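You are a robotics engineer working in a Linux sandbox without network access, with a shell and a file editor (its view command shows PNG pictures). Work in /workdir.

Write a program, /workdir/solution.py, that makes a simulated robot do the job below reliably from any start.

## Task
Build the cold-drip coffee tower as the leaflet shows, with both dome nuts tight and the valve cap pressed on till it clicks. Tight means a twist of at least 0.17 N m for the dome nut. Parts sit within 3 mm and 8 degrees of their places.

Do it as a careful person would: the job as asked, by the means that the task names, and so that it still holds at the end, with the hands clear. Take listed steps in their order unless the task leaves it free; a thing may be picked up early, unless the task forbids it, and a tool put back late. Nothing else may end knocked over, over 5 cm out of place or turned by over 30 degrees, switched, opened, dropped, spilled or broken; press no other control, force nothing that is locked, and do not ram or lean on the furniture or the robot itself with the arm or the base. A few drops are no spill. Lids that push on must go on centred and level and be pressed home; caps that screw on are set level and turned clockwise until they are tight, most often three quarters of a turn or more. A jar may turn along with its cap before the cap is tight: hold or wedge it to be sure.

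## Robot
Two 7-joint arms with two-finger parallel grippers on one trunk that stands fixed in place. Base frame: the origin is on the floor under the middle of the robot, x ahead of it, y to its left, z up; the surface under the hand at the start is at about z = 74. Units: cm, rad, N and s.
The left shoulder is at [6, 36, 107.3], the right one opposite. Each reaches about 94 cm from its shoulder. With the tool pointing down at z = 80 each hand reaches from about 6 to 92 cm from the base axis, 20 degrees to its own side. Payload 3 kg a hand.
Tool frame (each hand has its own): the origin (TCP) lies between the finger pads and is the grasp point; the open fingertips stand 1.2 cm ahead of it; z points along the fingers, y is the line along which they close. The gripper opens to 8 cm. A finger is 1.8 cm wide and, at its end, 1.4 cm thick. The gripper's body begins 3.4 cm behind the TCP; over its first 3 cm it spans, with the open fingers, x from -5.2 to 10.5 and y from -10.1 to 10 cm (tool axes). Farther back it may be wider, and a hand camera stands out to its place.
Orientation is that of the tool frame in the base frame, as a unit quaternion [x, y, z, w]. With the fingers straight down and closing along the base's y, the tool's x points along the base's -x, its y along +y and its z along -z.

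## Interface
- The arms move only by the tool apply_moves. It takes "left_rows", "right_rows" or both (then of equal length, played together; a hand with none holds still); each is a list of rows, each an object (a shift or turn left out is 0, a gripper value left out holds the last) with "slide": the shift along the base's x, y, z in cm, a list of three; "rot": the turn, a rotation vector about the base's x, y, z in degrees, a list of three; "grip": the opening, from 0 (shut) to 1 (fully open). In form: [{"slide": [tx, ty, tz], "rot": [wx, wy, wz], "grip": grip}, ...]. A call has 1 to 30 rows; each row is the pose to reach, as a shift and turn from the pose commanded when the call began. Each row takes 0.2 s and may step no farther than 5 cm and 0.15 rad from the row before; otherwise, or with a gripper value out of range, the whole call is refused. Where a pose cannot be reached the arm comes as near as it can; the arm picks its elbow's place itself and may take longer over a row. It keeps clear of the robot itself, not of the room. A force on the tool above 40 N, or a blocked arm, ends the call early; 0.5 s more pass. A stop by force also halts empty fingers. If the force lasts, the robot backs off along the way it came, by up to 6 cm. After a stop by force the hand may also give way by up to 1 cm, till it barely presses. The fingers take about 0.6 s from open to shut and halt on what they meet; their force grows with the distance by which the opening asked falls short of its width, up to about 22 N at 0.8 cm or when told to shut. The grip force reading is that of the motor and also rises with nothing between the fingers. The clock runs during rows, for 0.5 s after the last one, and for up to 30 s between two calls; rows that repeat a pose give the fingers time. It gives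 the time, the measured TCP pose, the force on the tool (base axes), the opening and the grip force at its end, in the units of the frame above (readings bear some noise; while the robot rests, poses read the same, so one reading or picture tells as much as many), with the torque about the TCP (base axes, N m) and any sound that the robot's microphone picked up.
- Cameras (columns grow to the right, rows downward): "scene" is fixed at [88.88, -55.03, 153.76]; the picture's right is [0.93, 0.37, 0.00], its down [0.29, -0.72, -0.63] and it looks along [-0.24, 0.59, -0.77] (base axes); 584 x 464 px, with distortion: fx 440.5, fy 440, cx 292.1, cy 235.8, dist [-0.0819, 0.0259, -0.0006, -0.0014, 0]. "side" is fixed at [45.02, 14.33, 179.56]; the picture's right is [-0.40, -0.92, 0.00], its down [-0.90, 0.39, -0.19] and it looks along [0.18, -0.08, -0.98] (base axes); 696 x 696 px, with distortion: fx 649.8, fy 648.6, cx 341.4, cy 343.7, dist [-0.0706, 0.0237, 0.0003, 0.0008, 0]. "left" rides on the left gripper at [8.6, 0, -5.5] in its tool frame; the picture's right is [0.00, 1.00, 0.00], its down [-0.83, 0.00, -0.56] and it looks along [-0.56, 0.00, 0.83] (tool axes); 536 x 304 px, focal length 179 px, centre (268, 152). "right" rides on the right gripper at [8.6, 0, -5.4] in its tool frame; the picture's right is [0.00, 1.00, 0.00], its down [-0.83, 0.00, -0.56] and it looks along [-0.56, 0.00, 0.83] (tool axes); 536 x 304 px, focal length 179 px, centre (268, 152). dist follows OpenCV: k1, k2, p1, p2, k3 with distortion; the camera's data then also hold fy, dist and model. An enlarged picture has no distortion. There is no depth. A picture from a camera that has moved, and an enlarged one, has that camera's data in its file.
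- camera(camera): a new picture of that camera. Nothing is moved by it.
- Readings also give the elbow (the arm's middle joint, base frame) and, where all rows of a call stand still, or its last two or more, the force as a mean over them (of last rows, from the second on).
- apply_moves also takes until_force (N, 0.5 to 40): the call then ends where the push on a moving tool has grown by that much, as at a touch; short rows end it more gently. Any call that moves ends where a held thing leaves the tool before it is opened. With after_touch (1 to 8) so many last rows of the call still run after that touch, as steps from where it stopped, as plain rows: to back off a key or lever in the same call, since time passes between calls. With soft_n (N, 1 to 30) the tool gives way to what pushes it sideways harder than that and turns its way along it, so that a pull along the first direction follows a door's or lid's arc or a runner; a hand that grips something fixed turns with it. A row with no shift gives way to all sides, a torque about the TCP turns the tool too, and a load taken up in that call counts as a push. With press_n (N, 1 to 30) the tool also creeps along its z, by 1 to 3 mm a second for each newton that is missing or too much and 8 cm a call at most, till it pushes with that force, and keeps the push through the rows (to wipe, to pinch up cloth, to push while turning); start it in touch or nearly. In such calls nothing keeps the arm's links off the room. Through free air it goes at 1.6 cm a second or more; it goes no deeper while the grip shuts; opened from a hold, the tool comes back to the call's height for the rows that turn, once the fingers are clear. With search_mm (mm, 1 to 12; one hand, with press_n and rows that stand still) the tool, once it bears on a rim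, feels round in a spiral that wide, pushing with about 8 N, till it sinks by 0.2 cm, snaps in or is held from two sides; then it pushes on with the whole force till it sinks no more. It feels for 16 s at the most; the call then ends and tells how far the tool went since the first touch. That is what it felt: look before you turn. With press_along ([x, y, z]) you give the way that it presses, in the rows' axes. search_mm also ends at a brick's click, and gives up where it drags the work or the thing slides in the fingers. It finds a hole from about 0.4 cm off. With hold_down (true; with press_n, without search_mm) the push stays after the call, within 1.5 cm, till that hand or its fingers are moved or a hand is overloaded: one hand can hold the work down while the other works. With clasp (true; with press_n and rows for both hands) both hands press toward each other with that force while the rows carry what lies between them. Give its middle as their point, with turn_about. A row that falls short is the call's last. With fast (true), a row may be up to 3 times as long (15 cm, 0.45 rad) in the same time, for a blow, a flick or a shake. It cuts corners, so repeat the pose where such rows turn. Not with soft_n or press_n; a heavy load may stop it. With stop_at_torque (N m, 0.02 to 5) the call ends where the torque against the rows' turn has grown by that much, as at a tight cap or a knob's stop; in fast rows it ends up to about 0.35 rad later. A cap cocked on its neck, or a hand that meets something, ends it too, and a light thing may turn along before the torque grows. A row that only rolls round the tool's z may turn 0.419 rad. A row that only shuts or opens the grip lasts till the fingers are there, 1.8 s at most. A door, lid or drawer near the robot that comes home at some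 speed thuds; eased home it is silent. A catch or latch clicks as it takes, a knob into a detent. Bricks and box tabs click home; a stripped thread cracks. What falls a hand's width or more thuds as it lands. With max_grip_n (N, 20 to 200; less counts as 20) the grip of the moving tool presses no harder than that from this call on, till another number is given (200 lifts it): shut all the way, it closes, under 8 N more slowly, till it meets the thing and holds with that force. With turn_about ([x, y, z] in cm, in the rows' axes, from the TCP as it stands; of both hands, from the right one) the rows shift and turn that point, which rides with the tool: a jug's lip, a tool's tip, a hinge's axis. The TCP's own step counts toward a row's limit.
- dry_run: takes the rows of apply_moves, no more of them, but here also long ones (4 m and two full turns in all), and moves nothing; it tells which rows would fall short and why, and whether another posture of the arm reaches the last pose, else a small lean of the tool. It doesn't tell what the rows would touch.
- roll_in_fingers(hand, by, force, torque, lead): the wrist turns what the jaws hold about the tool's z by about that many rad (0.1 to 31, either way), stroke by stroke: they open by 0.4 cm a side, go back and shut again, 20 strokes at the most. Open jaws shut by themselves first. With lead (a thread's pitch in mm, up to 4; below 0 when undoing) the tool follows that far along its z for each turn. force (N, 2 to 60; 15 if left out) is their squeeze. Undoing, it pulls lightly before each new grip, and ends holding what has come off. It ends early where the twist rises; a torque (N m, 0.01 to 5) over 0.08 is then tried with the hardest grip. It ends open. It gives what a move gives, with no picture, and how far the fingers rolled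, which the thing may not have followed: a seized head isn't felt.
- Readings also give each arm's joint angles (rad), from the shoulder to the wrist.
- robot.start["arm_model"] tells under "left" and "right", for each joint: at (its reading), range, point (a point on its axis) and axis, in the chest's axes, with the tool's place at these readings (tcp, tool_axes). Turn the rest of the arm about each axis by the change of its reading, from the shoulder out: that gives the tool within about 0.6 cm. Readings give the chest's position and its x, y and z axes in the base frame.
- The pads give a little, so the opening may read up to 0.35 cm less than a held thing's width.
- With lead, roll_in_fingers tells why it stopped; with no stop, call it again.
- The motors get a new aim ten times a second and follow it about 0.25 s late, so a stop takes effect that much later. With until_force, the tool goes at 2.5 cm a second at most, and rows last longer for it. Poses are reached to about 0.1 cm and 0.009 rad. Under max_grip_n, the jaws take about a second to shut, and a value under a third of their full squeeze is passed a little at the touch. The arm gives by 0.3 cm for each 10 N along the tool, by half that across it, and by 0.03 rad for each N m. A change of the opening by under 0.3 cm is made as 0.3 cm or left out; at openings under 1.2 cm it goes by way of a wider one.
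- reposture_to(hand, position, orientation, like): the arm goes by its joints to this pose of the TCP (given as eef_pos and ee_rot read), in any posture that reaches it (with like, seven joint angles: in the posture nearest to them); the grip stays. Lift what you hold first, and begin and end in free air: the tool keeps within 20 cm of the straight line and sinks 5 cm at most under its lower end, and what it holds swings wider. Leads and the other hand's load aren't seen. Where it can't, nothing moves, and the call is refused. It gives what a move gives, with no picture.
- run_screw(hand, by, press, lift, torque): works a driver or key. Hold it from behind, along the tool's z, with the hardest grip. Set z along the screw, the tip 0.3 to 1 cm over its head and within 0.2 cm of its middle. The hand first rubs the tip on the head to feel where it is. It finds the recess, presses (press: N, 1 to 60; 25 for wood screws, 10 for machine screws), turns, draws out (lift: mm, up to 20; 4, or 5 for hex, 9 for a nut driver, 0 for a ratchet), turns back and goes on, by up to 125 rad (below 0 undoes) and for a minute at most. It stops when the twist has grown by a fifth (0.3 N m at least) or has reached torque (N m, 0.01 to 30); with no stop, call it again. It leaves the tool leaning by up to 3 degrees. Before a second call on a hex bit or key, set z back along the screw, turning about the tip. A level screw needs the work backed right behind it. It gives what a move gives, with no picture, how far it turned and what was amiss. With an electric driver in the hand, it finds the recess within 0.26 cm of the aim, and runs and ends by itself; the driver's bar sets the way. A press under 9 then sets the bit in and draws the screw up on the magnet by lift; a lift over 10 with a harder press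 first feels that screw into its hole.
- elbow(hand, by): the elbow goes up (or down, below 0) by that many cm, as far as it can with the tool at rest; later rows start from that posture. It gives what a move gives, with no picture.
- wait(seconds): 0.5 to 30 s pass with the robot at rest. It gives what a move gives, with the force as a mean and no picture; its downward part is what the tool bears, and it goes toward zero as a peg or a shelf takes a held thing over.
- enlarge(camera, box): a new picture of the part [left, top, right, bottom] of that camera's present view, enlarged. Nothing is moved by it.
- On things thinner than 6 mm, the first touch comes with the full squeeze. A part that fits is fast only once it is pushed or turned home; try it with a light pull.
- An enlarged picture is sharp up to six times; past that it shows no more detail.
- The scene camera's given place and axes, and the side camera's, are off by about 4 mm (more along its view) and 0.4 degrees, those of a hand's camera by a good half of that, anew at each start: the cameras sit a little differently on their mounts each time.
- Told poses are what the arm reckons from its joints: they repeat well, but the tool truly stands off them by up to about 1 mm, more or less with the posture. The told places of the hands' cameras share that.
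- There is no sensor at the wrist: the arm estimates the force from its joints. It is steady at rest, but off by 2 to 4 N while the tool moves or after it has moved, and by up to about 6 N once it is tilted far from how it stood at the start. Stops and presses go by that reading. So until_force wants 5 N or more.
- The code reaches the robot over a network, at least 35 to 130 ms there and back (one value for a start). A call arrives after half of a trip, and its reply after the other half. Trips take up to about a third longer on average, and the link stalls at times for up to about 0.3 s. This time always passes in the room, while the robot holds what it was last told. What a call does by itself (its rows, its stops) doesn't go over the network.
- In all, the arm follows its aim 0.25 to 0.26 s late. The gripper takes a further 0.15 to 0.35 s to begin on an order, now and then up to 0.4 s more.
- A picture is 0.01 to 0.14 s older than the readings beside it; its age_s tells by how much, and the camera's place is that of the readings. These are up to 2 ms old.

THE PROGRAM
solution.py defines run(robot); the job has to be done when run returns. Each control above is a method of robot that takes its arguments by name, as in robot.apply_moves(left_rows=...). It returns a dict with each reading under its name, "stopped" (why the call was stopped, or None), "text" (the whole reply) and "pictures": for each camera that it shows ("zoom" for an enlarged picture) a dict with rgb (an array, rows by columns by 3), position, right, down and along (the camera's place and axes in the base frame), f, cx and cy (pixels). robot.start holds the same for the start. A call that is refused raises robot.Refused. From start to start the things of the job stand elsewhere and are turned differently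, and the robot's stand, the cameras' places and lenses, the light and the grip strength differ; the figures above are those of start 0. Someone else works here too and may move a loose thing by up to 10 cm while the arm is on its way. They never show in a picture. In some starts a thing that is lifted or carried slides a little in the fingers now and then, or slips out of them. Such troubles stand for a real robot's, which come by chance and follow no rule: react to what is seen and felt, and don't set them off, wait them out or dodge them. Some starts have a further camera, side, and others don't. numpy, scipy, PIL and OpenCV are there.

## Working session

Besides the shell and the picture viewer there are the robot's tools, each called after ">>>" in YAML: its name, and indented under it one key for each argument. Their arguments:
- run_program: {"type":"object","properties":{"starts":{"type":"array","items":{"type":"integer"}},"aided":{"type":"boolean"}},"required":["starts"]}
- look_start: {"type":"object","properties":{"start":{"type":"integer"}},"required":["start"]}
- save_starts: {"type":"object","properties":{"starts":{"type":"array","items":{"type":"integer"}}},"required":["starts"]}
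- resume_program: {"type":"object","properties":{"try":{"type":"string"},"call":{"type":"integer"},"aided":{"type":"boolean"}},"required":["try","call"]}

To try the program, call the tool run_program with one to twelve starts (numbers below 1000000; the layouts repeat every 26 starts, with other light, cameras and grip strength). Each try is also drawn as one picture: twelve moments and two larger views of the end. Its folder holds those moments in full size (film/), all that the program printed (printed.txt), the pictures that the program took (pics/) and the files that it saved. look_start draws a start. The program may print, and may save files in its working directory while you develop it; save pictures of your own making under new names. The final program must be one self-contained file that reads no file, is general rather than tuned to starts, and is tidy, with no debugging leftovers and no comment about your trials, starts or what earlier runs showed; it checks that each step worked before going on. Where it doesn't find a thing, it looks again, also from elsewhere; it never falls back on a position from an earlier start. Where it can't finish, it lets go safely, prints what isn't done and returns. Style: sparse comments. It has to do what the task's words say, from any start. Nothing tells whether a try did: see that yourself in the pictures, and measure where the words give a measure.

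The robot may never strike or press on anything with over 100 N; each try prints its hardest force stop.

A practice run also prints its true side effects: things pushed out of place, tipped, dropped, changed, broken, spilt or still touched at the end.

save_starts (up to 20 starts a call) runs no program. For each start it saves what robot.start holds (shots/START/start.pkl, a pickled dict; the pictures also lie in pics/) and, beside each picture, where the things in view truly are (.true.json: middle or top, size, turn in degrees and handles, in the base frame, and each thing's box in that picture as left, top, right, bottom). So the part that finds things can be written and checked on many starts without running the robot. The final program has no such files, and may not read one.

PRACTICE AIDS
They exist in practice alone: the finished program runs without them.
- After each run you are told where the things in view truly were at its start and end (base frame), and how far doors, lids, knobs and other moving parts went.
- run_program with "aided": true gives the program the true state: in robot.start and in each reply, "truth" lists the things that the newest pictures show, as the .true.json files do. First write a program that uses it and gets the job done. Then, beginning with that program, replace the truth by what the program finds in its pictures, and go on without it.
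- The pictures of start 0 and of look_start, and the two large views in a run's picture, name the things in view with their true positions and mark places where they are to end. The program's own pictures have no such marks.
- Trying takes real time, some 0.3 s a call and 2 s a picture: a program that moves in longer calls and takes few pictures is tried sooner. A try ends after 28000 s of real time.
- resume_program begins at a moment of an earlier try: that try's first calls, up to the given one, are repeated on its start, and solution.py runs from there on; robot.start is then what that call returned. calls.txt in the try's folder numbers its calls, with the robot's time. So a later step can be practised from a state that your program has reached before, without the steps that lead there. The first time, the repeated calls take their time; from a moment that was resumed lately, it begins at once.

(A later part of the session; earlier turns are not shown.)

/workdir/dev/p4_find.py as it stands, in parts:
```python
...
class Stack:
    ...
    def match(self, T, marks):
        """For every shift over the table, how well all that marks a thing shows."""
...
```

>>> run_program:
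  starts: [53,55,58,60,63,66,68,71]
  aided: true

```text
start 53: the program ran to its end; ended at 2122 s after 1541 calls; force stops 0; side effects: none; picture: runs/024_start53/film.png
truly, at the start (base frame, cm): tower base middle [77.3, -3.5, 76.1], turned -85.0 degrees; lower post middle [85.2, -18.8, 81.8], turned -89.0 degrees; upper post middle [85.3, -28.0, 81.1], turned -89.0 degrees; tower shelf middle [60.6, -16.0, 74.6], turned 17.0 degrees; lower post middle [85.3, -23.4, 81.8], turned -89.0 degrees; upper post middle [85.4, -32.6, 81.1], turned -89.0 degrees; tower shelf middle [71.9, -32.9, 75.9], turned -79.0 degrees; coffee flask middle [58.6, 6.8, 77.9], turned -35.0 degrees; flask funnel middle [50.3, -0.5, 74.8], turned -178.0 degrees; brew glass middle [86.2, 16.9, 76.9], turned -114.0 degrees; water tank middle [68.6, 26.6, 78.8], turned -165.0 degrees; filter disc middle [62.2, -2.2, 76.2], turned -121.0 degrees; drip sieve middle [68.6, 11.9, 74.7], turned -96.0 degrees; valve needle middle [85.5, -37.3, 79.8], turned -89.0 degrees; tank lid middle [58.8, 24.7, 74.8], turned 55.0 degrees; dome nut middle [55.4, -6.1, 74.9], turned 92.0 degrees
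truly, at the end (base frame, cm): tower base middle [77.3, -3.5, 76.1], turned -85.0 degrees; lower post middle [76.8, 3.2, 83.6], turned -85.0 degrees; upper post middle [77.9, -10.3, 95.1], turned -176.0 degrees; tower shelf middle [77.4, -3.5, 99.6], turned 95.0 degrees; lower post middle [77.9, -10.3, 83.6], turned -85.0 degrees; upper post middle [76.8, 3.2, 95.1], turned -85.0 degrees; tower shelf middle [77.4, -3.5, 88.4], turned 95.0 degrees; coffee flask middle [77.4, -3.5, 80.2], turned -61.0 degrees; flask funnel middle [77.4, -3.6, 84.1], turned 172.0 degrees; brew glass middle [77.3, -3.5, 90.6], turned -6.0 degrees; water tank middle [77.4, -3.6, 102.4], turned 166.0 degrees; filter disc middle [77.4, -3.5, 91.7], turned -129.0 degrees; drip sieve middle [77.3, -3.6, 94.9], turned -105.0 degrees; valve needle middle [74.6, -32.1, 74.6], turned 166.0 degrees; tank lid middle [58.8, 24.7, 74.8], turned 55.0 degrees; dome nut middle [76.8, 3.2, 101.1], turned 75.0 degrees
                                                                                                                                                                                                                                                                                                                                                                                                                                                                                                                                                                                                                                                                                                                                                                                                                                                                                                                                                                                                                                                                                                                                                                                                                                                                                                                                                                                                                                                        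                                                                                                                                                                                                                                                                                                                                                                                                                                                                                                                                                                                                                                                                                                                                                                                                                                                                                                                                                                                                                                                                                                       
[1541 2122s] END tower 14 real 2251

start 55: the program ran to its end; ended at 2279 s after 1912 calls; force stops 0; side effects: scrap tray was pushed out of place; picture: runs/024_start55/film.png
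truly, at the start (base frame, cm): tower base middle [56.8, -3.0, 76.1], turned -90.0 degrees; lower post middle [74.7, -24.6, 81.8], turned -92.0 degrees; upper post middle [74.4, -33.8, 81.1], turned -92.0 degrees; tower shelf middle [52.7, -31.7, 76.0], turned -77.0 degrees; lower post middle [74.6, -29.2, 81.8], turned -92.0 degrees; upper post middle [74.2, -38.4, 81.1], turned -92.0 degrees; tower shelf middle [61.5, -29.6, 76.0], turned -77.0 degrees; coffee flask middle [54.8, 13.9, 77.9], turned -160.0 degrees; flask funnel middle [45.6, 18.0, 74.8], turned -51.0 degrees; brew glass middle [69.3, -5.7, 78.2], turned -16.0 degrees; water tank middle [77.7, -6.5, 78.8], turned 19.0 degrees; filter disc middle [43.9, -21.8, 76.2], turned 171.0 degrees; drip sieve middle [55.7, 28.2, 74.7], turned -50.0 degrees; valve needle middle [74.0, -43.1, 79.8], turned -92.0 degrees; tank lid middle [44.3, -5.7, 74.8], turned -129.0 degrees; dome nut middle [53.0, -15.9, 74.9], turned 48.0 degrees
truly, at the end (base frame, cm): tower base middle [56.8, -2.9, 76.1], turned -90.0 degrees; lower post middle [56.9, 3.8, 83.6], turned -91.0 degrees; upper post middle [56.8, -9.7, 95.1], turned -91.0 degrees; tower shelf middle [56.8, -3.0, 99.6], turned -91.0 degrees; lower post middle [56.8, -9.7, 83.6], turned -91.0 degrees; upper post middle [56.9, 3.8, 95.1], turned -91.0 degrees; tower shelf middle [56.9, -2.9, 88.4], turned -91.0 degrees; coffee flask middle [56.9, -2.9, 80.2], turned -176.0 degrees; flask funnel middle [56.8, -2.8, 84.1], turned -78.0 degrees; brew glass middle [56.9, -2.9, 90.6], turned -118.0 degrees; water tank middle [71.6, -10.0, 77.3], turned 32.0 degrees; filter disc middle [56.8, -2.8, 91.7], turned -162.0 degrees; drip sieve middle [56.9, -2.8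, 94.9], turned -94.0 degrees; valve needle middle [74.0, -43.1, 79.8], turned -92.0 degrees; tank lid middle [44.3, -5.7, 74.8], turned -129.0 degrees; dome nut middle [49.4, -19.2, 75.3], turned 163.0 degrees
                                                                                                                                                                                                                                                                                                                                                                                                                                                                                                                                                                                                                                                                                                                                                                                                                                                                                                                                                                                                                                                                                                                                                                                                                                                                                                                                                                                                                                                                                                                                                                                                                                                                                                                                                                                                                                                                                                                                                                                                                                                                                                                                                                                                                                                                             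                                                                                                                                                                                                                                                                                  
[1912 2279s] END tower 12 real 2268

start 58: the program ran to its end; ended at 820 s after 696 calls; force stops 0; side effects: none; picture: runs/024_start58/film.png
truly, at the start (base frame, cm): tower base middle [73.4, -2.7, 76.1], turned 57.0 degrees; lower post middle [76.2, -18.2, 81.8], turned -86.0 degrees; upper post middle [76.8, -27.3, 81.1], turned -86.0 degrees; tower shelf middle [56.4, -30.5, 76.0], turned -94.0 degrees; lower post middle [76.5, -22.8, 81.8], turned -86.0 degrees; upper post middle [77.1, -31.9, 81.1], turned -86.0 degrees; tower shelf middle [65.4, -31.1, 76.0], turned -94.0 degrees; coffee flask middle [58.5, 29.0, 77.9], turned 66.0 degrees; flask funnel middle [49.1, 26.5, 74.8], turned 165.0 degrees; brew glass middle [70.3, 33.9, 78.2], turned -127.0 degrees; water tank middle [88.1, 17.4, 76.9], turned -93.0 degrees; filter disc middle [58.2, -13.6, 76.2], turned 145.0 degrees; drip sieve middle [66.1, 13.4, 74.7], turned -8.0 degrees; valve needle middle [77.4, -36.6, 79.8], turned -86.0 degrees; tank lid middle [56.2, 17.5, 74.8], turned -90.0 degrees; dome nut middle [47.0, -1.5, 74.9], turned -84.0 degrees
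truly, at the end (base frame, cm): tower base middle [73.4, -2.7, 76.1], turned 57.0 degrees; lower post middle [76.5, -14.7, 76.9], turned -134.0 degrees; upper post middle [55.9, -4.1, 80.1], turned -90.0 degrees; tower shelf middle [56.4, -30.5, 76.0], turned -94.0 degrees; lower post middle [77.1, 3.1, 83.6], turned -123.0 degrees; upper post middle [77.1, -31.9, 81.1], turned -86.0 degrees; tower shelf middle [65.4, -31.1, 76.0], turned -94.0 degrees; coffee flask middle [73.4, -2.7, 80.2], turned 34.0 degrees; flask funnel middle [73.4, -2.7, 84.1], turned 132.0 degrees; brew glass middle [70.3, 33.9, 78.2], turned -127.0 degrees; water tank middle [75.0, 26.4, 79.6], turned -38.0 degrees; filter disc middle [58.2, -13.6, 76.2], turned 145.0 degrees; drip sieve middle [66.1, 13.4, 74.7], turned -8.0 degrees; valve needle middle [77.4, -36.6, 79.8], turned -86.0 degrees; tank lid middle [56.2, 17.5, 74.8], turned -90.0 degrees; dome nut middle [47.0, -1.5, 74.9], turned -84.0 degrees
                                                                                                                                                                                                                                                                                                                                                                                                                                                                                                                                                                                                                                                                                                                                                                                                                                                                                                                                                                                                                                                                                                                                                                                                                                                                                                                                                                                                                                                   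                                                                                                                                                                                                                                                                                                                                                                                                                                                                                                                                                                                                                                                                                                                                                                                                                                                                                                                                                                                                                                                                                                               
[696 820s] END tower 3 real 1166

start 60: the program ran to its end; ended at 1034 s after 838 calls; force stops 0; side effects: none; picture: runs/024_start60/film.png
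truly, at the start (base frame, cm): tower base middle [75.2, -10.1, 76.1], turned -11.0 degrees; lower post middle [82.5, -24.7, 81.8], turned -86.0 degrees; upper post middle [83.1, -33.9, 81.1], turned -86.0 degrees; tower shelf middle [54.0, -39.2, 74.6], turned 89.0 degrees; lower post middle [82.8, -29.3, 81.8], turned -86.0 degrees; upper post middle [83.4, -38.5, 81.1], turned -86.0 degrees; tower shelf middle [71.3, -28.8, 76.0], turned -88.0 degrees; coffee flask middle [62.6, 12.9, 77.9], turned 86.0 degrees; flask funnel middle [66.2, 4.9, 74.8], turned 166.0 degrees; brew glass middle [92.9, 27.7, 78.2], turned 1.0 degrees; water tank middle [78.5, 4.2, 78.8], turned -95.0 degrees; filter disc middle [57.3, -0.3, 76.2], turned -12.0 degrees; drip sieve middle [69.2, 24.7, 74.7], turned -155.0 degrees; valve needle middle [83.7, -43.2, 79.8], turned -86.0 degrees; tank lid middle [53.3, 11.8, 74.8], turned 120.0 degrees; dome nut middle [67.8, -40.1, 74.9], turned 178.0 degrees
truly, at the end (base frame, cm): tower base middle [75.2, -10.1, 76.1], turned -11.0 degrees; lower post middle [68.5, -8.8, 83.6], turned -11.0 degrees; upper post middle [83.1, -33.9, 81.1], turned -86.0 degrees; tower shelf middle [54.0, -39.2, 74.6], turned 89.0 degrees; lower post middle [69.7, -30.6, 77.6], turned -86.0 degrees; upper post middle [83.4, -38.5, 81.1], turned -86.0 degrees; tower shelf middle [71.3, -28.8, 76.0], turned -88.0 degrees; coffee flask middle [75.1, -10.2, 80.2], turned 60.0 degrees; flask funnel middle [75.1, -10.2, 84.1], turned -80.0 degrees; brew glass middle [92.9, 27.7, 78.2], turned 1.0 degrees; water tank middle [79.9, 21.6, 79.6], turned -79.0 degrees; filter disc middle [57.3, -0.3, 76.2], turned -12.0 degrees; drip sieve middle [69.2, 24.7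, 74.7], turned -155.0 degrees; valve needle middle [83.7, -43.2, 79.8], turned -86.0 degrees; tank lid middle [53.3, 11.8, 74.8], turned 120.0 degrees; dome nut middle [67.8, -40.1, 74.9], turned 178.0 degrees
                                                                                                                                                                                                                                                                                                                                                                                                                                                                                                                                                                                                                                                                                                                                                                                                                                                                                                                                                                                                                                                                                                                                                                                                                                                                                                                                                                                                                                                                                                                                                                                                                                                                                                                                                                                                                                                                                                                                                                                                                                                                                                                                                                                                                                                                             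                                                                                                                                                                                                                                                                                    
[838 1034s] END tower 3 real 1771

start 63: the program ran to its end; ended at 1924 s after 1409 calls; force stops 0; side effects: none; picture: runs/024_start63/film.png
truly, at the start (base frame, cm): tower base middle [64.5, 6.2, 76.1], turned 45.0 degrees; lower post middle [75.4, -9.0, 81.8], turned -97.0 degrees; upper post middle [74.2, -18.1, 81.1], turned -97.0 degrees; tower shelf middle [52.9, -16.0, 76.0], turned -81.0 degrees; lower post middle [74.8, -13.6, 81.8], turned -97.0 degrees; upper post middle [73.7, -22.7, 81.1], turned -97.0 degrees; tower shelf middle [39.5, -32.0, 74.6], turned -119.0 degrees; coffee flask middle [59.8, 38.3, 77.9], turned 164.0 degrees; flask funnel middle [51.1, 38.1, 74.8], turned 6.0 degrees; brew glass middle [40.1, 38.6, 78.2], turned 176.0 degrees; water tank middle [77.2, 24.6, 78.8], turned 90.0 degrees; filter disc middle [42.0, 27.5, 76.2], turned -102.0 degrees; drip sieve middle [79.3, 40.4, 74.7], turned 50.0 degrees; valve needle middle [73.1, -27.4, 79.8], turned -97.0 degrees; tank lid middle [57.0, 29.0, 74.8], turned -93.0 degrees; dome nut middle [60.9, -25.5, 74.9], turned 111.0 degrees
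truly, at the end (base frame, cm): tower base middle [64.5, 6.2, 76.1], turned 45.0 degrees; lower post middle [69.3, 11.0, 83.6], turned -135.0 degrees; upper post middle [59.7, 1.4, 95.1], turned -45.0 degrees; tower shelf middle [64.5, 6.2, 88.4], turned -135.0 degrees; lower post middle [59.7, 1.3, 83.6], turned -135.0 degrees; upper post middle [69.3, 11.0, 95.1], turned -135.0 degrees; tower shelf middle [64.4, 6.2, 99.6], turned -135.0 degrees; coffee flask middle [64.3, 6.2, 80.2], turned 135.0 degrees; flask funnel middle [64.3, 6.3, 84.1], turned -23.0 degrees; brew glass middle [64.5, 6.3, 90.6], turned 146.0 degrees; water tank middle [64.4, 6.2, 102.4], turned 76.0 degrees; filter disc middle [64.5, 6.2, 91.7], turned -109.0 degrees; drip sieve middle [64.4, 6.3, 94.9], turned 20.0 degrees; valve needle middle [64.5, 6.3, 104.2], turned -61.0 degrees; tank lid middle [64.5, 6.2, 107.3], turned -116.0 degrees; dome nut middle [69.3, 11.0, 101.1], turned 89.0 degrees
                                                                                                                                                                                                                                                                                                                                                                                                                                                                                                                                                                                                                                                                                                                                                                                                                                                                                                                                                                                                                                                                                                                                                                                                                                                                                                                                                                                                                                                              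                                                                                                                                                                                                                                                                                                                                                                                                                                                                                                                                                                                                                                                                                                                                                                                                                                                                                                                                                                                                                                                                                                 
[1409 1924s] END tower 17 real 1914

start 66: the program ran to its end; ended at 865 s after 761 calls; force stops 0; side effects: none; picture: runs/024_start66/film.png
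truly, at the start (base frame, cm): tower base middle [69.4, -4.9, 76.1], turned -89.0 degrees; lower post middle [78.6, -18.9, 81.8], turned -87.0 degrees; upper post middle [79.0, -28.1, 81.1], turned -87.0 degrees; tower shelf middle [50.6, -41.7, 74.6], turned 112.0 degrees; lower post middle [78.8, -23.5, 81.8], turned -87.0 degrees; upper post middle [79.2, -32.7, 81.1], turned -87.0 degrees; tower shelf middle [62.9, -38.1, 75.9], turned -85.0 degrees; coffee flask middle [65.4, 20.0, 77.9], turned 12.0 degrees; flask funnel middle [52.7, 27.2, 74.8], turned -164.0 degrees; brew glass middle [81.3, 3.7, 78.2], turned -5.0 degrees; water tank middle [48.6, 16.4, 78.8], turned 136.0 degrees; filter disc middle [59.7, 11.3, 76.2], turned 153.0 degrees; drip sieve middle [57.5, 3.6, 74.7], turned 4.0 degrees; valve needle middle [79.5, -37.4, 79.8], turned -87.0 degrees; tank lid middle [57.8, -14.3, 74.8], turned -125.0 degrees; dome nut middle [49.7, -8.0, 74.9], turned -91.0 degrees
truly, at the end (base frame, cm): tower base middle [69.4, -4.9, 76.1], turned -89.0 degrees; lower post middle [69.3, 1.9, 83.6], turned -89.0 degrees; upper post middle [79.0, -28.1, 81.1], turned -87.0 degrees; tower shelf middle [50.6, -41.7, 74.6], turned 112.0 degrees; lower post middle [69.6, -11.7, 83.6], turned -89.0 degrees; upper post middle [79.2, -32.7, 81.1], turned -87.0 degrees; tower shelf middle [69.5, -4.9, 88.4], turned -89.0 degrees; coffee flask middle [69.5, -4.9, 80.2], turned -2.0 degrees; flask funnel middle [69.6, -4.9, 84.1], turned 166.0 degrees; brew glass middle [76.9, 5.6, 77.1], turned -11.0 degrees; water tank middle [48.6, 16.4, 78.8], turned 136.0 degrees; filter disc middle [59.7, 11.3, 76.2], turned 153.0 degrees; drip sieve middle [57.5, 3.6, 74.7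], turned 4.0 degrees; valve needle middle [79.5, -37.4, 79.8], turned -87.0 degrees; tank lid middle [57.8, -14.3, 74.8], turned -125.0 degrees; dome nut middle [49.7, -8.0, 74.9], turned -91.0 degrees
                                                                                                                                                                                                                                                                                                                                                                                                                                                                                                                                                                                                                                                                                                                                                                                                                                                                                                                                                                                                                                                                                                                                                                                                                                                                                                                                                                                                                                                                                                                                                                                                                                                                                                                                                                                                                                                                                                                                                                                                                                                                                                                                                                                                                                                                                     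                                                                                                                                                                                                                                                                             
[761 865s] END tower 5 real 1323

start 68: the program ran to its end; ended at 2709 s after 2096 calls; force stops 0; side effects: none; picture: runs/024_start68/film.png
truly, at the start (base frame, cm): tower base middle [64.5, 15.2, 76.1], turned 90.0 degrees; lower post middle [75.5, -2.8, 81.8], turned -83.0 degrees; upper post middle [76.6, -11.9, 81.1], turned -83.0 degrees; tower shelf middle [51.3, -16.6, 75.7], turned -143.0 degrees; lower post middle [76.1, -7.3, 81.8], turned -83.0 degrees; upper post middle [77.2, -16.5, 81.1], turned -83.0 degrees; tower shelf middle [63.7, -21.0, 76.0], turned -89.0 degrees; coffee flask middle [52.5, 37.0, 77.9], turned -33.0 degrees; flask funnel middle [62.6, 36.2, 74.8], turned -91.0 degrees; brew glass middle [85.3, 47.6, 76.5], turned 106.0 degrees; water tank middle [54.4, 9.7, 78.8], turned -78.0 degrees; filter disc middle [48.2, -0.4, 76.2], turned 155.0 degrees; drip sieve middle [78.3, 7.1, 74.7], turned 34.0 degrees; valve needle middle [77.8, -21.1, 79.8], turned -83.0 degrees; tank lid middle [47.0, 26.7, 74.8], turned 76.0 degrees; dome nut middle [58.5, 0.5, 74.9], turned 164.0 degrees
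truly, at the end (base frame, cm): tower base middle [64.5, 15.2, 76.1], turned 90.0 degrees; lower post middle [64.5, 8.4, 83.6], turned 89.0 degrees; upper post middle [64.5, 8.4, 95.1], turned -91.0 degrees; tower shelf middle [64.5, 15.2, 99.6], turned -91.0 degrees; lower post middle [64.5, 22.0, 83.6], turned -90.0 degrees; upper post middle [64.6, 22.0, 95.1], turned -90.0 degrees; tower shelf middle [64.5, 15.2, 88.4], turned -90.0 degrees; coffee flask middle [64.6, 15.2, 80.2], turned -64.0 degrees; flask funnel middle [64.6, 15.2, 84.1], turned -106.0 degrees; brew glass middle [64.5, 15.3, 90.6], turned -57.0 degrees; water tank middle [64.5, 15.2, 102.4], turned -60.0 degrees; filter disc middle [64.5, 15.2, 91.7], turned -164.0 degrees; drip sieve middle [64.5, 15.3, 94.9], turned 73.0 degrees; valve needle middle [71.1, -8.6, 74.6], turned -164.0 degrees; tank lid middle [52.1, 10.0, 74.8], turned 69.0 degrees; dome nut middle [64.6, 22.0, 101.1], turned 139.0 degrees
                                                                                                                                                                                                                                                                                                                                                                                                                                                                                                                                                                                                                                                                                                                                                                                                                                                                                                                                                                                                                                                                                                                                                                                                                                                                                                                                                                                                                                                         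                                                                                                                                                                                                                                                                                                                                                                                                                                                                                                                                                                                                                                                                                                                                                                                                                                                                                                                                                                                                                                                                                                      
[2096 2709s] END tower 14 real 2976

start 71: the program ran to its end; ended at 2430 s after 1665 calls; force stops 0; side effects: none; picture: runs/024_start71/film.png
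truly, at the start (base frame, cm): tower base middle [73.9, -3.4, 76.1], turned -92.0 degrees; lower post middle [85.6, -17.4, 81.8], turned -96.0 degrees; upper post middle [84.7, -26.5, 81.1], turned -96.0 degrees; tower shelf middle [64.0, -28.2, 76.0], turned -59.0 degrees; lower post middle [85.1, -22.0, 81.8], turned -96.0 degrees; upper post middle [84.2, -31.1, 81.1], turned -96.0 degrees; tower shelf middle [71.8, -23.6, 76.0], turned -59.0 degrees; coffee flask middle [54.9, 26.3, 77.9], turned -172.0 degrees; flask funnel middle [61.9, -4.7, 74.8], turned 98.0 degrees; brew glass middle [62.5, 22.4, 76.5], turned -108.0 degrees; water tank middle [54.4, 13.8, 78.8], turned 100.0 degrees; filter disc middle [52.2, -16.2, 76.2], turned 150.0 degrees; drip sieve middle [53.1, 3.6, 74.7], turned -133.0 degrees; valve needle middle [83.7, -35.8, 79.8], turned -96.0 degrees; tank lid middle [84.9, 0.4, 74.8], turned 180.0 degrees; dome nut middle [52.1, -22.9, 74.9], turned -177.0 degrees
truly, at the end (base frame, cm): tower base middle [73.9, -3.4, 76.1], turned -92.0 degrees; lower post middle [73.7, -10.2, 83.6], turned -92.0 degrees; upper post middle [73.7, -10.2, 95.1], turned -3.0 degrees; tower shelf middle [73.9, -3.4, 99.6], turned -92.0 degrees; lower post middle [74.2, 3.4, 83.6], turned -93.0 degrees; upper post middle [74.2, 3.3, 95.1], turned -93.0 degrees; tower shelf middle [73.9, -3.4, 88.4], turned -92.0 degrees; coffee flask middle [73.8, -3.4, 80.2], turned 170.0 degrees; flask funnel middle [73.9, -3.5, 84.1], turned 95.0 degrees; brew glass middle [74.0, -3.5, 90.6], turned 152.0 degrees; water tank middle [74.0, -3.3, 102.4], turned 67.0 degrees; filter disc middle [73.9, -3.5, 91.7], turned 162.0 degrees; drip sieve middle [73.9, -3.5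, 94.9], turned -149.0 degrees; valve needle middle [74.0, -3.4, 104.2], turned -167.0 degrees; tank lid middle [74.0, -3.3, 107.3], turned 180.0 degrees; dome nut middle [74.2, 3.3, 101.1], turned 173.0 degrees
                                                                                                                                                                                                                                                                                                                                                                                                                                                                                                                                                                                                                                                                                                                                                                                                                                                                                                                                                                                                                                                                                                                                                                                                                                                                                                                                                                                                                                                                                                                                                                                                                                                                                                                                                                                                                                                                                                                                                                                                                                                                                                                                                                                                                                                                            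                                                                                                                                                                                                                                                                                   
[1665 2430s] END tower 17 real 2802
```

```bash
cd /workdir; cat > dev/tl.sh <<'E'
# timeline of troubles: tl.sh RUN [width]
grep -E 'DROP|TROUBLE|BUG|Error' runs/$1/printed.txt | grep -v 'injected slip' | sed -E "s/',\) .*//; s/ [0-9]+s\]/]/; s/TROUBLE \('/ ! /; s/DROP ([a-z ]+) \[.*\] \[(.*)\]/DROP \1/; s/is found to bring the//; s/ to its place//" | cut -c1-${2:-70} | tr '\n' ' '; echo
E
for s in 53 55 58 60 63 66 68 71; do echo "== $s"; sh dev/tl.sh 024_start$s; done
```

```text
== 53
[164] DROP lower post [299] DROP lower post [450] DROP glass [659] DROP upper post [1010] DROP nut [1239] DROP needle [1308]  ! the needle is not in the fingers [1364]  ! the needle is no longer where it was [1416]  ! no way  needle [1480]  ! the needle is not in the fingers [1539]  ! the needle is no longer where it was 
== 55
[162] DROP lower post [327] DROP shelf [477]  ! the right hand fell short [808]  ! the upper post is not in its place [905] DROP upper post [1018] DROP shelf [1162]  ! stopped in row 7 (right hand): the held thing left the tool; [1220]  ! the hand met something on its way to the nut [1282]  ! the hand met something on its way to the nut [1572]  ! the hand met something on its way to the nut [1631]  ! the hand met something on its way to the nut [1694]  ! the hand met something on its way to the nut [1766]  ! the nut is not in the fingers [1839]  ! the nut is not in the fingers [1905]  ! the hand met something on its way to the nut 
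== 58
[232] DROP lower post [416] DROP lower post [496]  ! no way  lower post [546]  ! no way  lower post [596]  ! no way  lower post [646]  ! no way  lower post [696]  ! no way  lower post 
== 60
[131] DROP funnel [320] DROP lower post [393]  ! the lower post is not in the fingers [457]  ! the lower post is not in the fingers [544]  ! the lower post is no longer where it was [607]  ! the lower post is not in the fingers [670]  ! the lower post is not in the fingers [726]  ! the lower post is no longer where it was [781]  ! the lower post is no longer where it was [836]  ! the lower post is no longer where it was 
== 63
[160] DROP lower post [258] DROP lower post [358]  ! stopped in row 5 (left hand): the held thing left the tool; t [527] DROP filter [762] DROP nut [1197] DROP lid [1319] DROP cap 
== 66
[144]  ! the funnel is no longer where it was [246] DROP lower post [391] DROP shelf [496] DROP glass [554]  ! the glass is no longer where it was [606]  ! no way  glass [659]  ! the glass is no longer where it was [711]  ! no way  glass [761]  ! no way  glass 
== 68
[198] DROP lower post [325] DROP lower post [508]  ! no way  shelf [706]  ! no way  shelf [803]  ! stopped in row 5 (left hand): the held thing left the tool; t [806]  ! the glass is not seen in the fingers [884]  ! stopped in row 4 (left hand): the held thing left the tool; t [887]  ! the glass is not seen in the fingers [1033]  ! the glass is no longer where it was [1242] DROP upper post [1355]  ! no way  shelf [1730] DROP tank [1824]  ! stopped in row 5 (right hand): the held thing left the tool; [1891] DROP needle [1946]  ! no way  needle [1996]  ! no way  needle [2046]  ! no way  needle [2096]  ! no way  needle 
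== 71
[176] DROP flask [305] DROP lower post [462] DROP lower post [628] DROP filter [788] DROP upper post [962]  ! no way  shelf [1082]  ! the shelf does not go into its seat [1539] DROP lid 
```

```bash
cd /workdir && cat > dev/seg.sh <<'E'
# seg.sh RUN FROM TO [width]
awk -v a=$2 -v b=$3 '{ if (match($0,/^\[[0-9]+/)) n=substr($0,2,RLENGTH-1)+0; if (n>=a && n<=b) print }' runs/$1/printed.txt | grep -v -E 'recheck|search rest|^Trouble|^ *$|track_base' | sed -E 's/ [0-9]+s\]/]/; s/ +/ /g; s/\[ /[/g; s/, /,/g' | cut -c1-${4:-170}
E
sh dev/seg.sh 024_start53 1239 1541; echo; sh dev/seg.sh 024_start60 320 700
```

```text
[1239] DROP needle [85.53 -37.26 74.4 ] [81.61 -30.41 91.36]
[1241] TROUBLE ('injected slip',) run>build>carry_on>do_step>set_on>insert
[1297] search needle [(0.32,[42.1,-33.2,79.4],0),(0.32,[43.0,38.0,79.4],0)]
[1297] search needle fallen [(0.86,[95.9,-17.2,79.2],47),(0.85,[95.9,-17.2,79.2],47)]
[1297] awkward []
[1297] STEP 14 needle real 2073
[1297] pick needle [95.93 -17.22 79.18] tilt 47 right cost 5.5 lean 40/20 hold [0. 0. 10.2] to [77.63 -3.47 98.72]
[1300] refit needle v2 merit 0.50 share 0.14 moved [-0.18 -0.06 0.14] 
[1304] feel 10 met False left [-0.02 -0.01 -0.02] F [-0.1,-0.3,-1.4]
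[1306] apply_moves ['the right forearm leant on something,up to 6 N']
[1307] apply_moves ['the right forearm leant on something,up to 7 N']
[1308] apply_moves ['the right forearm leant on something,up to 8 N']
[1308] TROUBLE ('the needle is not in the fingers',) build>carry_on>do_step>set_on>pick>grasp
[1309] apply_moves ['the right forearm leant on something,up to 9 N']
[1310] apply_moves ['the right forearm leant on something,up to 6 N']
[1361] search lid [(0.84,[58.6,24.6,74.8],0),(0.07,[100.4,-15.1,74.8],0)]
[1361] search lid fallen [(0.87,[58.6,24.6,74.8],0),(0.87,[58.6,24.6,74.8],0)]
[1361] search needle [(0.52,[36.9,-41.4,79.4],0),(0.51,[38.5,-41.0,79.4],0)]
[1361] search needle fallen [(1.12,[96.4,-16.8,78.8],50),(1.1,[95.7,-17.1,79.4],50)]
[1361] awkward [('needle',6.2)]
[1361] STEP 14 needle real 2126
[1361] pick needle [96.4 -16.84 78.79] tilt 50 right cost 6.2 lean 43/20 hold [0. 0. 10.2] to [77.63 -3.47 98.72]
[1364] refit needle v2 merit 0.14 share 0.09 moved [0.09 0.12 -0. ] 
[1364] TROUBLE ('the needle is no longer where it was',) build>carry_on>do_step>set_on>pick>grasp
[1416] search needle [(0.42,[38.0,-48.4,79.4],0),(0.38,[41.2,57.2,79.4],0)]
[1416] search needle fallen [(1.01,[98.3,-6.9,77.3],53),(0.87,[99.4,-15.3,77.5],51)]
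[1416] awkward [('needle',inf)]
[1416] STEP 14 needle real 2167
[1416] awkward [('needle',inf)]
[1416] TROUBLE ('no way is found to bring the needle to its place',) _run_code><module>>run>build>carry_on>do_step
[1466] search needle [(0.33,[42.1,-33.2,79.4],0),(0.31,[89.3,-55.6,79.4],0)]
[1466] search needle fallen [(0.87,[95.1,-10.8,79.5],51),(0.87,[96.0,-17.2,79.3],49)]
[1466] awkward [('needle',9.7)]
[1466] STEP 14 needle real 2200
[1466] pick needle [95.11 -10.75 79.54] tilt 51 right cost 9.7 lean 61/15 hold [0. 0. 10.2] to [77.63 -3.47 98.72]
[1472] refit needle v2 merit 0.46 share 0.18 moved [-0.12 0.03 0.06] 
[1476] feel 10 met False left [-0.05 -0.01 0.03] F [-1.1,1.1,0.5]
[1480] TROUBLE ('the needle is not in the fingers',) build>carry_on>do_step>set_on>pick>grasp
[1536] search needle [(0.51,[36.9,-41.3,79.4],0),(0.5,[38.5,-41.0,79.4],0)]
[1536] search needle fallen [(1.09,[96.5,-16.9,78.8],51),(1.08,[96.5,-16.9,78.9],51)]
[1536] awkward [('needle',6.1)]
[1536] STEP 14 needle real 2244
[1536] pick needle [96.48 -16.91 78.81] tilt 51 right cost 7.6 lean 43/20 hold [0. 0. 10.2] to [77.63 -3.47 98.72]
[1539] refit needle v2 merit 0.30 share 0.15 moved [-0.03 0.02 -0.01] 
[1539] TROUBLE ('the needle is no longer where it was',) build>carry_on>do_step>set_on>pick>grasp
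Not done: step 15,the needle.
Not done: step 16,the lid.
Not done: step 17,the cap.
[1541] END tower 14 real 2251

[320] apply_moves ['heard: thud']
[320] DROP lower post [82.74 -29.37 75. ] [62.76 -30.77 91.29]
[322] TROUBLE ('injected slip',) run>build>carry_on>do_step>set_on>insert
[379] search lower post [(0.36,[41.2,-46.3,80.8],0),(0.26,[40.6,-45.8,83.6],0)]
[379] search lower post fallen [(0.66,[51.3,-41.6,76.4],87),(0.64,[51.4,-38.1,76.4],106)]
[379] search lower post fallen [(0.56,[86.0,-48.7,75.0],90),(0.55,[86.0,-48.7,75.0],90)]
[379] awkward [('lower post',8.6),('nut',9.5)]
[379] pick lower post [51.29 -41.57 76.42] tilt 87 right cost 7.3 lean 12/75 hold [0.77 0. 10.81] to [66. 8. 73.92]
[382] refit lower post v2 merit 0.48 share 0.11 moved [0.41 -0.11 -0.18] 
[387] refit lower post v2 merit 0.49 share 0.13 moved [0.01 0.12 -0.07] 
[390] feel 10 met False left [-0.04 -0.01 -0.03] F [0.1,-1.2,0.9]
[393] TROUBLE ('the lower post is not in the fingers',) run>build>carry_on>stage>pick>grasp
[446] search glass [(0.92,[93.0,27.7,78.2],0),(0.92,[92.9,27.7,78.2],0)]
[446] search glass fallen [(0.83,[93.2,27.7,78.2],3),(0.83,[93.2,27.7,78.2],3)]
[446] search lower post [(0.41,[37.4,-42.1,80.8],0),(0.36,[80.3,-38.6,81.8],0)]
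[446] search lower post fallen [(0.68,[46.3,-27.9,75.0],90),(0.66,[46.3,-29.8,75.0],89)]
[446] search lower post fallen [(0.75,[46.3,-22.1,75.0],90),(0.75,[46.3,-23.6,75.0],90)]
[446] awkward [('lower post',9.1),('nut',9.5)]
[446] pick lower post [46.27 -22.12 75. ] tilt 90 left cost 2.2 lean 0/0 hold [1. -0. 10.6] to [72.85 8. 75. ]
[449] refit lower post v2 merit 0.64 share 0.34 moved [0.27 -0.08 0. ] 
[453] feel 10 met False left [-0.03 -0.01 -0.05] F [-1.4,-2.1,-0.4]
[457] TROUBLE ('the lower post is not in the fingers',) run>build>carry_on>stage>pick>grasp
[510] search lower post [(0.4,[42.3,57.2,80.8],0),(0.38,[80.6,-39.3,81.8],0)]
[510] search lower post fallen [(0.72,[46.2,-18.6,75.0],89),(0.72,[46.2,-18.6,75.0],89)]
[510] search lower post fallen [(0.53,[99.5,-47.7,75.0],90),(0.53,[98.0,-47.3,75.0],90)]
[510] awkward [('lower post',8.1),('nut',9.5)]
[510] STEP 2 lower post real 1205
[510] pick lower post [82.4 -24.88 81.85] tilt 0 right cost 0.9 lean 10/10 hold [0. 0. 10.6] to [68.67 -8.92 76.72]
[513] refit lower post v2 merit 1.21 share 0.73 moved [0.01 -0.01 -0. ] ERR [-0.09 -0.18 0.05] tilt 0.0/0 yaw -0.1
[517] feel 10 met False left [-0.05 0.04 0.03] F [-1.5,-1.0,0.0]
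[524] held lower post shares [([57],57,8)] slid(tool) [-0.01 0. 0.09] swung [0. -0.2 -0. ] w 1.95 v2 ERR [-0.01 -0.11 -0.16] tilt 0.3/0 yaw -0.1
[529] held lower post shares [([53],53,8)] slid(tool) [-0.03 0. -0.02] swung [-0. 0.18 0. ] w 1.95 v2 ERR [0.09 -0.03 0.02] tilt 0.4/1 yaw 0.3
[529] track base v2 share 0.73 moved [-0.02 -0.06 -0. ] turn [0. 0. 0.13] ERR [0.07 -0.21 -0.08] tilt 0.0/0 yaw 0.0
[532] held lower post shares [([54],54,8)] slid(tool) [-0.03 0. -0.03] swung [-0. -0.16 0. ] w 1.95 v2 ERR [0.15 0.06 -0.07] tilt 0.4/0 yaw -0.0
[532] track base v2 share 0.73 moved [-0.05 0.05 0. ] turn [0. 0. -0.01] ERR [0.02 -0.16 -0.08] tilt 0.0/0 yaw 0.0
[536] feel 8 met True left [-0. 0.09 0.8 ] F [0.9,1.0,0.1]
[540] inspect lower post v2 share 0.77 moved [-0.05 -0. -0.04] turn [0. -0.01 0.26] ERR [-0.01 -0.17 -0.07] tilt 0.0/0 yaw 0.3
[541] STEP 3 lower post real 1233
[541] pick lower post [46.21 -18.61 75. ] tilt 89 right cost 8.1 lean 15/75 hold [0.77 0. 10.81] to [81.9 -11.55 76.72]
[544] refit lower post v2 merit 0.37 share 0.20 moved [0.22 0.24 0. ] 
[544] TROUBLE ('the lower post is no longer where it was',) build>carry_on>do_step>set_on>pick>grasp
[596] search lower post [(0.41,[40.9,-46.5,80.8],0),(0.29,[41.2,-46.0,81.8],0)]
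[596] search lower post fallen [(0.63,[45.9,-22.0,75.0],89),(0.62,[46.0,-22.0,75.0],90)]
[596] search lower post fallen [(0.56,[84.4,-48.6,75.0],90),(0.56,[84.4,-48.6,75.0],90)]
[596] awkward [('lower post',9.1),('nut',9.2)]
[596] pick lower post [45.95 -21.99 75. ] tilt 89 left cost 2.2 lean 0/0 hold [1. -0. 10.6] to [72.85 8. 75. ]
[599] refit lower post v2 merit 0.50 share 0.28 moved [0.28 -0.13 0. ] 
[603] feel 10 met False left [-0.05 0.01 0.03] F [-3.5,-1.0,-0.5]
[607] TROUBLE ('the lower post is not in the fingers',) run>build>carry_on>stage>pick>grasp
[660] search glass [(0.91,[93.0,27.7,78.2],0),(0.91,[93.0,27.7,78.2],0)]
[660] search glass fallen [(0.81,[93.2,27.7,78.2],3),(0.79,[92.9,27.8,78.3],3)]
[660] search lower post [(0.32,[36.8,-42.1,80.8],0),(0.3,[81.9,-36.4,80.8],0)]
[660] search lower post fallen [(0.77,[46.6,-8.6,75.0],90),(0.77,[46.6,-8.6,75.0],90)]
[660] search lower post fallen [(0.63,[46.7,-1.6,75.0],90),(0.63,[46.7,-1.5,75.0],90)]
[660] awkward [('lower post',10.2),('nut',9.2)]
[660] pick lower post [46.64 -8.58 75. ] tilt 90 left cost 2.0 lean 0/0 hold [1. 0. 10.6] to [72.85 8. 75. ]
[663] refit lower post v2 merit 0.52 share 0.18 moved [0.04 0.06 0. ] 
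[667] feel 10 met False left [-0.03 0.02 -0.1 ] F [-2.5,-1.8,-2.2]
[670] TROUBLE ('the lower post is not in the fingers',) run>build>carry_on>stage>pick>grasp
```

```bash
cd /workdir && sh dev/seg.sh 024_start55 385 480 150 | tail -12; echo; sh dev/seg.sh 024_start55 715 870 150| cut -c1-150; echo;  sh dev/seg.sh 024_start55 1150 1912 130 | grep -v -E 'held|track |inspect|stroke|STEP|awkward' | head -50
```

```text
[440] feel 10 met False left [-0.04 -0. -0.01] F [1.4,0.8,0.1]
[447] held glass shares [([28],28,8)] slid(tool) [-0.1 -0. 0.07] swung [-0. -0.2 -0. ] w 5.14 v2 ERR [-0.12 -0.15 -0.04] tilt 89.6/90
[451] held glass shares [([30],30,8)] slid(tool) [-0.03 0. -0.03] swung [-0. -0. -0.] w 5.14 v2 ERR [-0.04 -0.02 -0.01] tilt 55.1/55
[455] feel 6 met True left [-0. -0.06 1.05] F [0.7,0.9,0.3]
[459] refit glass v2 merit 0.89 share 0.27 moved [-0.03 0.67 0.16] ERR [-0.02 -0.07 0.13] tilt 55.0/55
[464] pick tank [82.05 -6.8 77.62] tilt 49 right cost 2.3 lean 15/5 hold [-0.38 -0.1 8.22] to [68.07 -10. 74.86]
[467] refit tank v2 merit 0.62 share 0.30 moved [-0.17 0.25 0. ] ERR [-0.02 0.25 0.22] tilt 55.0/52
[472] refit tank v2 merit 0.73 share 0.31 moved [0.06 -0.12 0. ] ERR [0.04 0.13 0.22] tilt 55.0/52
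[476] apply_moves ['right hand out of reach,approached as far as the arm can: row 8 (row 8: the arm is stretched; short by 0.6 cm and 0.0 rad)']
[476] feel 10 met False left [-0.37 -0.43 1.39] F [-0.2,1.3,-1.1]
[477] apply_moves ['right hand out of reach,approached as far as the arm can: row 1 (row 1: the arm is stretched; short by 0.7 cm and 0.0 rad)']
[477] TROUBLE ('the right hand fell short',) run>build>carry_on>stage>pick>grasp>settle>move

[715] held upper post shares [([41],41,8)] slid(tool) [0.03 -0. -0.04] swung [-0. -0.35 0. ] w 1.94 v2 ERR [0. 0.18 -0.08] tilt 0.1/6 yaw 0.3
[715] track shelf v2 share 0.60 moved [0.05 0.02 0. ] turn [-0.03 -0.02 0.13] ERR [0.13 -0.1 -0.08] tilt 0.6/0 yaw -0.4
[719] feel 8 met True left [0.04 0.04 2.39] F [0.0,2.1,-1.4]
[720] apply_moves ['the right tool went since the first touch: [0.1,-0.05,0.0]']
[720] round moved [0.12 0. 0. ] F [-0.8,1.5,4.5]
[723] held upper post shares [([45],45,8)] slid(tool) [0.02 0. 0.02] swung [0. 0.28 0. ] w 1.94 v2 ERR [0.03 0.14 -0.11] tilt 0.4/7 yaw -0.3
[723] track shelf v2 share 0.59 moved [0.02 0.02 0. ] turn [0.06 0.07 0.03] ERR [0.14 -0.18 -0.08] tilt 0.6/0 yaw -0.3
[727] feel 8 met True left [0.02 0.05 2.36] F [1.7,1.5,0.0]
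[728] apply_moves ['the right tool went since the first touch: [0.04,-0.01,0.0]']
[728] round moved [0. -0.03 -0.01] F [-1.8,2.5,4.7]
[731] held upper post shares [([44],44,8)] slid(tool) [0.02 -0. 0.01] swung [-0. -0.04 0. ] w 1.94 v2 ERR [0.02 0.11 -0.06] tilt 0.5/6 yaw -0.3
[731] track shelf v2 share 0.60 moved [-0.02 -0.01 -0. ] turn [-0.02 0.18 -0.03] ERR [0.12 -0.09 -0.08] tilt 0.8/0 yaw -0.4
[735] feel 8 met True left [0.01 0.01 2.36] F [0.0,1.6,-0.4]
[736] apply_moves ['the right tool went since the first touch: [0.06,-0.01,0.0]']
[736] round moved [0.08 0.01 0.02] F [-0.4,1.9,6.9]
[739] held upper post shares [([41],48,8)] slid(tool) [0.02 -0. 0.06] swung [-0. -5.62 -0. ] w 1.94 v2 ERR [0.09 0.42 -0.17] tilt 5.3/6 yaw 0.0
[739] track shelf v2 share 0.58 moved [-0.04 0. -0. ] turn [-0.02 -0.11 -0.16] ERR [0.08 -0.09 -0.08] tilt 0.7/0 yaw -0.5
[742] feel 8 met True left [0.09 -0.01 0.81] F [2.2,1.3,-2.1]
[744] apply_moves ['heard: thud']
[746] inspect upper post v2 share 0.09 moved [0.01 -0.29 -0.05] turn [2.49 0.25 -0.54] 
[748] inspect upper post v3 share 0.09 moved [-0.04 0.03 0.02] turn [-0.57 -0.35 -0.34] 
[753] inspect upper post v4 share 0.10 moved [-0.05 0. 0. ] turn [-0.97 -0.49 0.04] 
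[808] search upper post [(0.32,[36.3,-27.8,80.0],0),(0.31,[36.5,-46.6,80.0],0)]
[808] search upper post fallen [(1.26,[52.3,20.3,75.0],89),(1.26,[52.3,20.3,75.0],89)]
[808] TROUBLE ('the upper post is not in its place',) <module>>run>build>carry_on>do_step>verify
[858] awkward [('upper post',7.4),('nut',6.5)]
[858] STEP 8 upper post real 1231
[858] pick upper post [74.25 -38.36 81.1 ] tilt 0 right cost 0.9 lean 10/10 hold [0. 0. 9.5] to [56.94 3.74 88.92]
[861] refit upper post v2 merit 1.13 share 0.62 moved [0.03 -0.18 -0. ] ERR [0.08 -0.14 -0. ] tilt 0.0/0 yaw 0.4
[863] feel 10 met False left [-0. -0.03 -0.05] F [0.2,0.6,-1.2]
[868] held upper post shares [([54],54,8)] slid(tool) [-0.06 0. 0.03] swung [0. -0.46 -0. ] w 1.94 v2 ERR [-0.02 -0.09 -0.06] tilt 0.5/1 yaw 0.4

[1152] feel 10 met False left [0.04 -0.04 0.07] F [0.7,2.2,0.2]
[1213] search nut [(0.62,[55.7,36.4,74.9],0),(0.59,[56.0,41.8,74.9],0)]
[1213] search nut fallen [(1.1,[59.3,-63.5,75.2],90),(1.08,[59.3,-63.5,75.2],90)]
[1213] pick nut [59.26 -63.46 75.21] tilt 90 right cost 9.0 lean 0/48 hold [-0.8 0. 1.14] to [55.57 14.43 74.78]
[1216] refit nut v2 merit 1.02 share 0.48 moved [0.05 0.15 -0. ] ERR [0.11 -0.2 -0.09] tilt 90.0/0
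[1220] feel 10 met True left [0.08 -0.04 0.92] F [0.0,1.1,-1.2]
[1220] TROUBLE ('the hand met something on its way to the nut',) run>build>carry_on>stage>pick>grasp
[1272] search nut [(0.55,[59.4,41.7,74.9],0),(0.47,[34.9,-46.4,74.9],0)]
[1272] search nut fallen [(1.16,[59.4,-63.2,74.9],0),(1.07,[59.4,-63.3,75.2],90)]
[1272] pick nut [59.41 -63.21 74.86] tilt 0 right cost 5.2 lean 0/0 hold [0. 0. 1.62] to [52. -20. 73.96]
[1278] refit nut v2 merit 1.21 share 0.46 moved [-0.12 -0.09 0. ] ERR [-0. -0.19 -0.44] tilt 0.0/0
[1282] feel 10 met True left [-0.01 0.01 1.37] F [-0.2,1.2,0.1]
[1282] TROUBLE ('the hand met something on its way to the nut',) run>build>carry_on>stage>pick>grasp
[1337] search nut [(0.64,[56.0,41.9,74.9],0),(0.6,[55.7,36.5,74.9],0)]
[1337] search nut fallen [(1.19,[59.5,-63.3,75.3],23),(1.17,[59.6,-63.5,75.2],90)]
[1337] pick nut [59.45 -63.31 75.27] tilt 23 right cost 5.9 lean 13/10 hold [0. 0. 1.62] to [50. -20. 73.96]
[1340] refit nut v2 merit 1.30 share 0.55 moved [-0.05 0.25 0.02] ERR [0. 0.04 -0.01] tilt 22.9/0
[1344] feel 10 met False left [-0.01 -0.06 -0.03] F [0.4,0.7,-1.4]
[1358] feel 6 met True left [-0.03 0.07 2.8 ] F [0.6,1.7,-0.1]
[1362] feel 6 met True left [0.07 0.09 2.8 ] F [1.3,3.1,1.1]
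[1366] feel 6 met True left [0.02 0.03 2.8 ] F [0.7,1.5,0.5]
[1370] feel 6 met True left [0.05 0.07 2.8 ] F [1.8,1.3,1.3]
[1374] feel 6 met True left [0.1 0.03 2.79] F [1.7,1.7,0.0]
[1378] refit nut v2 merit 0.58 share 0.26 moved [-0.13 -0.26 -0.19] ERR [0.17 -0.7 0.47] tilt 0.9/23
[1430] search nut [(0.74,[50.1,-20.2,74.9],0),(0.62,[55.6,36.4,74.9],0)]
[1430] search nut fallen [(0.99,[49.9,-19.8,75.2],89),(0.99,[49.9,-19.8,75.2],89)]
[1430] pick nut [59.59 -17.33 74.86] tilt 0 right cost 4.4 lean 10/10 hold [0. 0. 1.78] to [56.92 3.75 100.12]
[1434] refit nut v2 merit 1.37 share 0.57 moved [0.03 -0.04 0. ] 
[1438] feel 10 met False left [0. 0.07 0. ] F [-0.2,1.5,1.2]
[1453] feel 10 met False left [0.1 -0.05 -0.01] F [3.0,5.0,-1.0]
[1465] feel 8 met True left [-0.01 0.03 1.41] F [2.2,2.2,0.2]
[1465] free turn -1 130
[1465] free turn 1 105
[1562] pick nut [49.94 -19.83 75.21] tilt 89 right cost 8.0 lean 15/53 hold [-0.77 0. 1.35] to [55.66 14. 74.42]
[1565] refit nut v2 merit 0.69 share 0.36 moved [-0.08 -0.46 -0. ] ERR [0.15 -0.49 -0.59] tilt 90.0/22
[1568] refit nut v2 merit 0.65 share 0.36 moved [-0.04 -0.03 -0. ] ERR [0.11 -0.51 -0.59] tilt 90.0/22
[1572] feel 10 met True left [0.13 -0.26 1.22] F [0.8,0.7,0.6]
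[1572] TROUBLE ('the hand met something on its way to the nut',) build>carry_on>do_step>stage>pick>grasp
[1624] search nut [(0.72,[49.6,-20.6,74.9],0),(0.59,[56.0,41.8,74.9],0)]
[1624] search nut fallen [(1.0,[49.4,-20.3,75.2],89),(0.98,[49.3,-20.3,75.2],90)]
[1624] pick nut [49.39 -20.27 75.21] tilt 89 right cost 8.0 lean 15/53 hold [-0.39 0. 1.54] to [55.66 14. 74.42]
[1627] refit nut v2 merit 0.69 share 0.35 moved [0.06 -0.26 -0. ] ERR [0.16 -0.43 -0.49] tilt 90.0/20
[1631] feel 10 met True left [0.09 -0.27 1.21] F [1.1,0.2,-0.6]
[1631] TROUBLE ('the hand met something on its way to the nut',) run>build>carry_on>stage>pick>grasp
[1683] search nut [(0.75,[49.3,-20.3,74.9],0),(0.51,[34.9,-46.4,74.9],0)]
[1683] search nut fallen [(1.06,[49.3,-20.2,74.9],0),(1.02,[49.4,-20.2,75.3],116)]
[1683] pick nut [49.33 -20.17 74.86] tilt 0 left cost 4.8 lean 10/10 hold [0. 0. 1.78] to [56.84 -9.85 100.12]
[1690] refit nut v2 merit 1.15 share 0.43 moved [0.3 0.1 0. ] ERR [0.42 0.02 -0.44] tilt 0.0/0
[1694] feel 10 met True left [-0.1 -0.08 1.2 ] F [2.6,0.7,2.0]
[1694] TROUBLE ('the hand met something on its way to the nut',) build>carry_on>do_step>screw_on>pick>grasp
```

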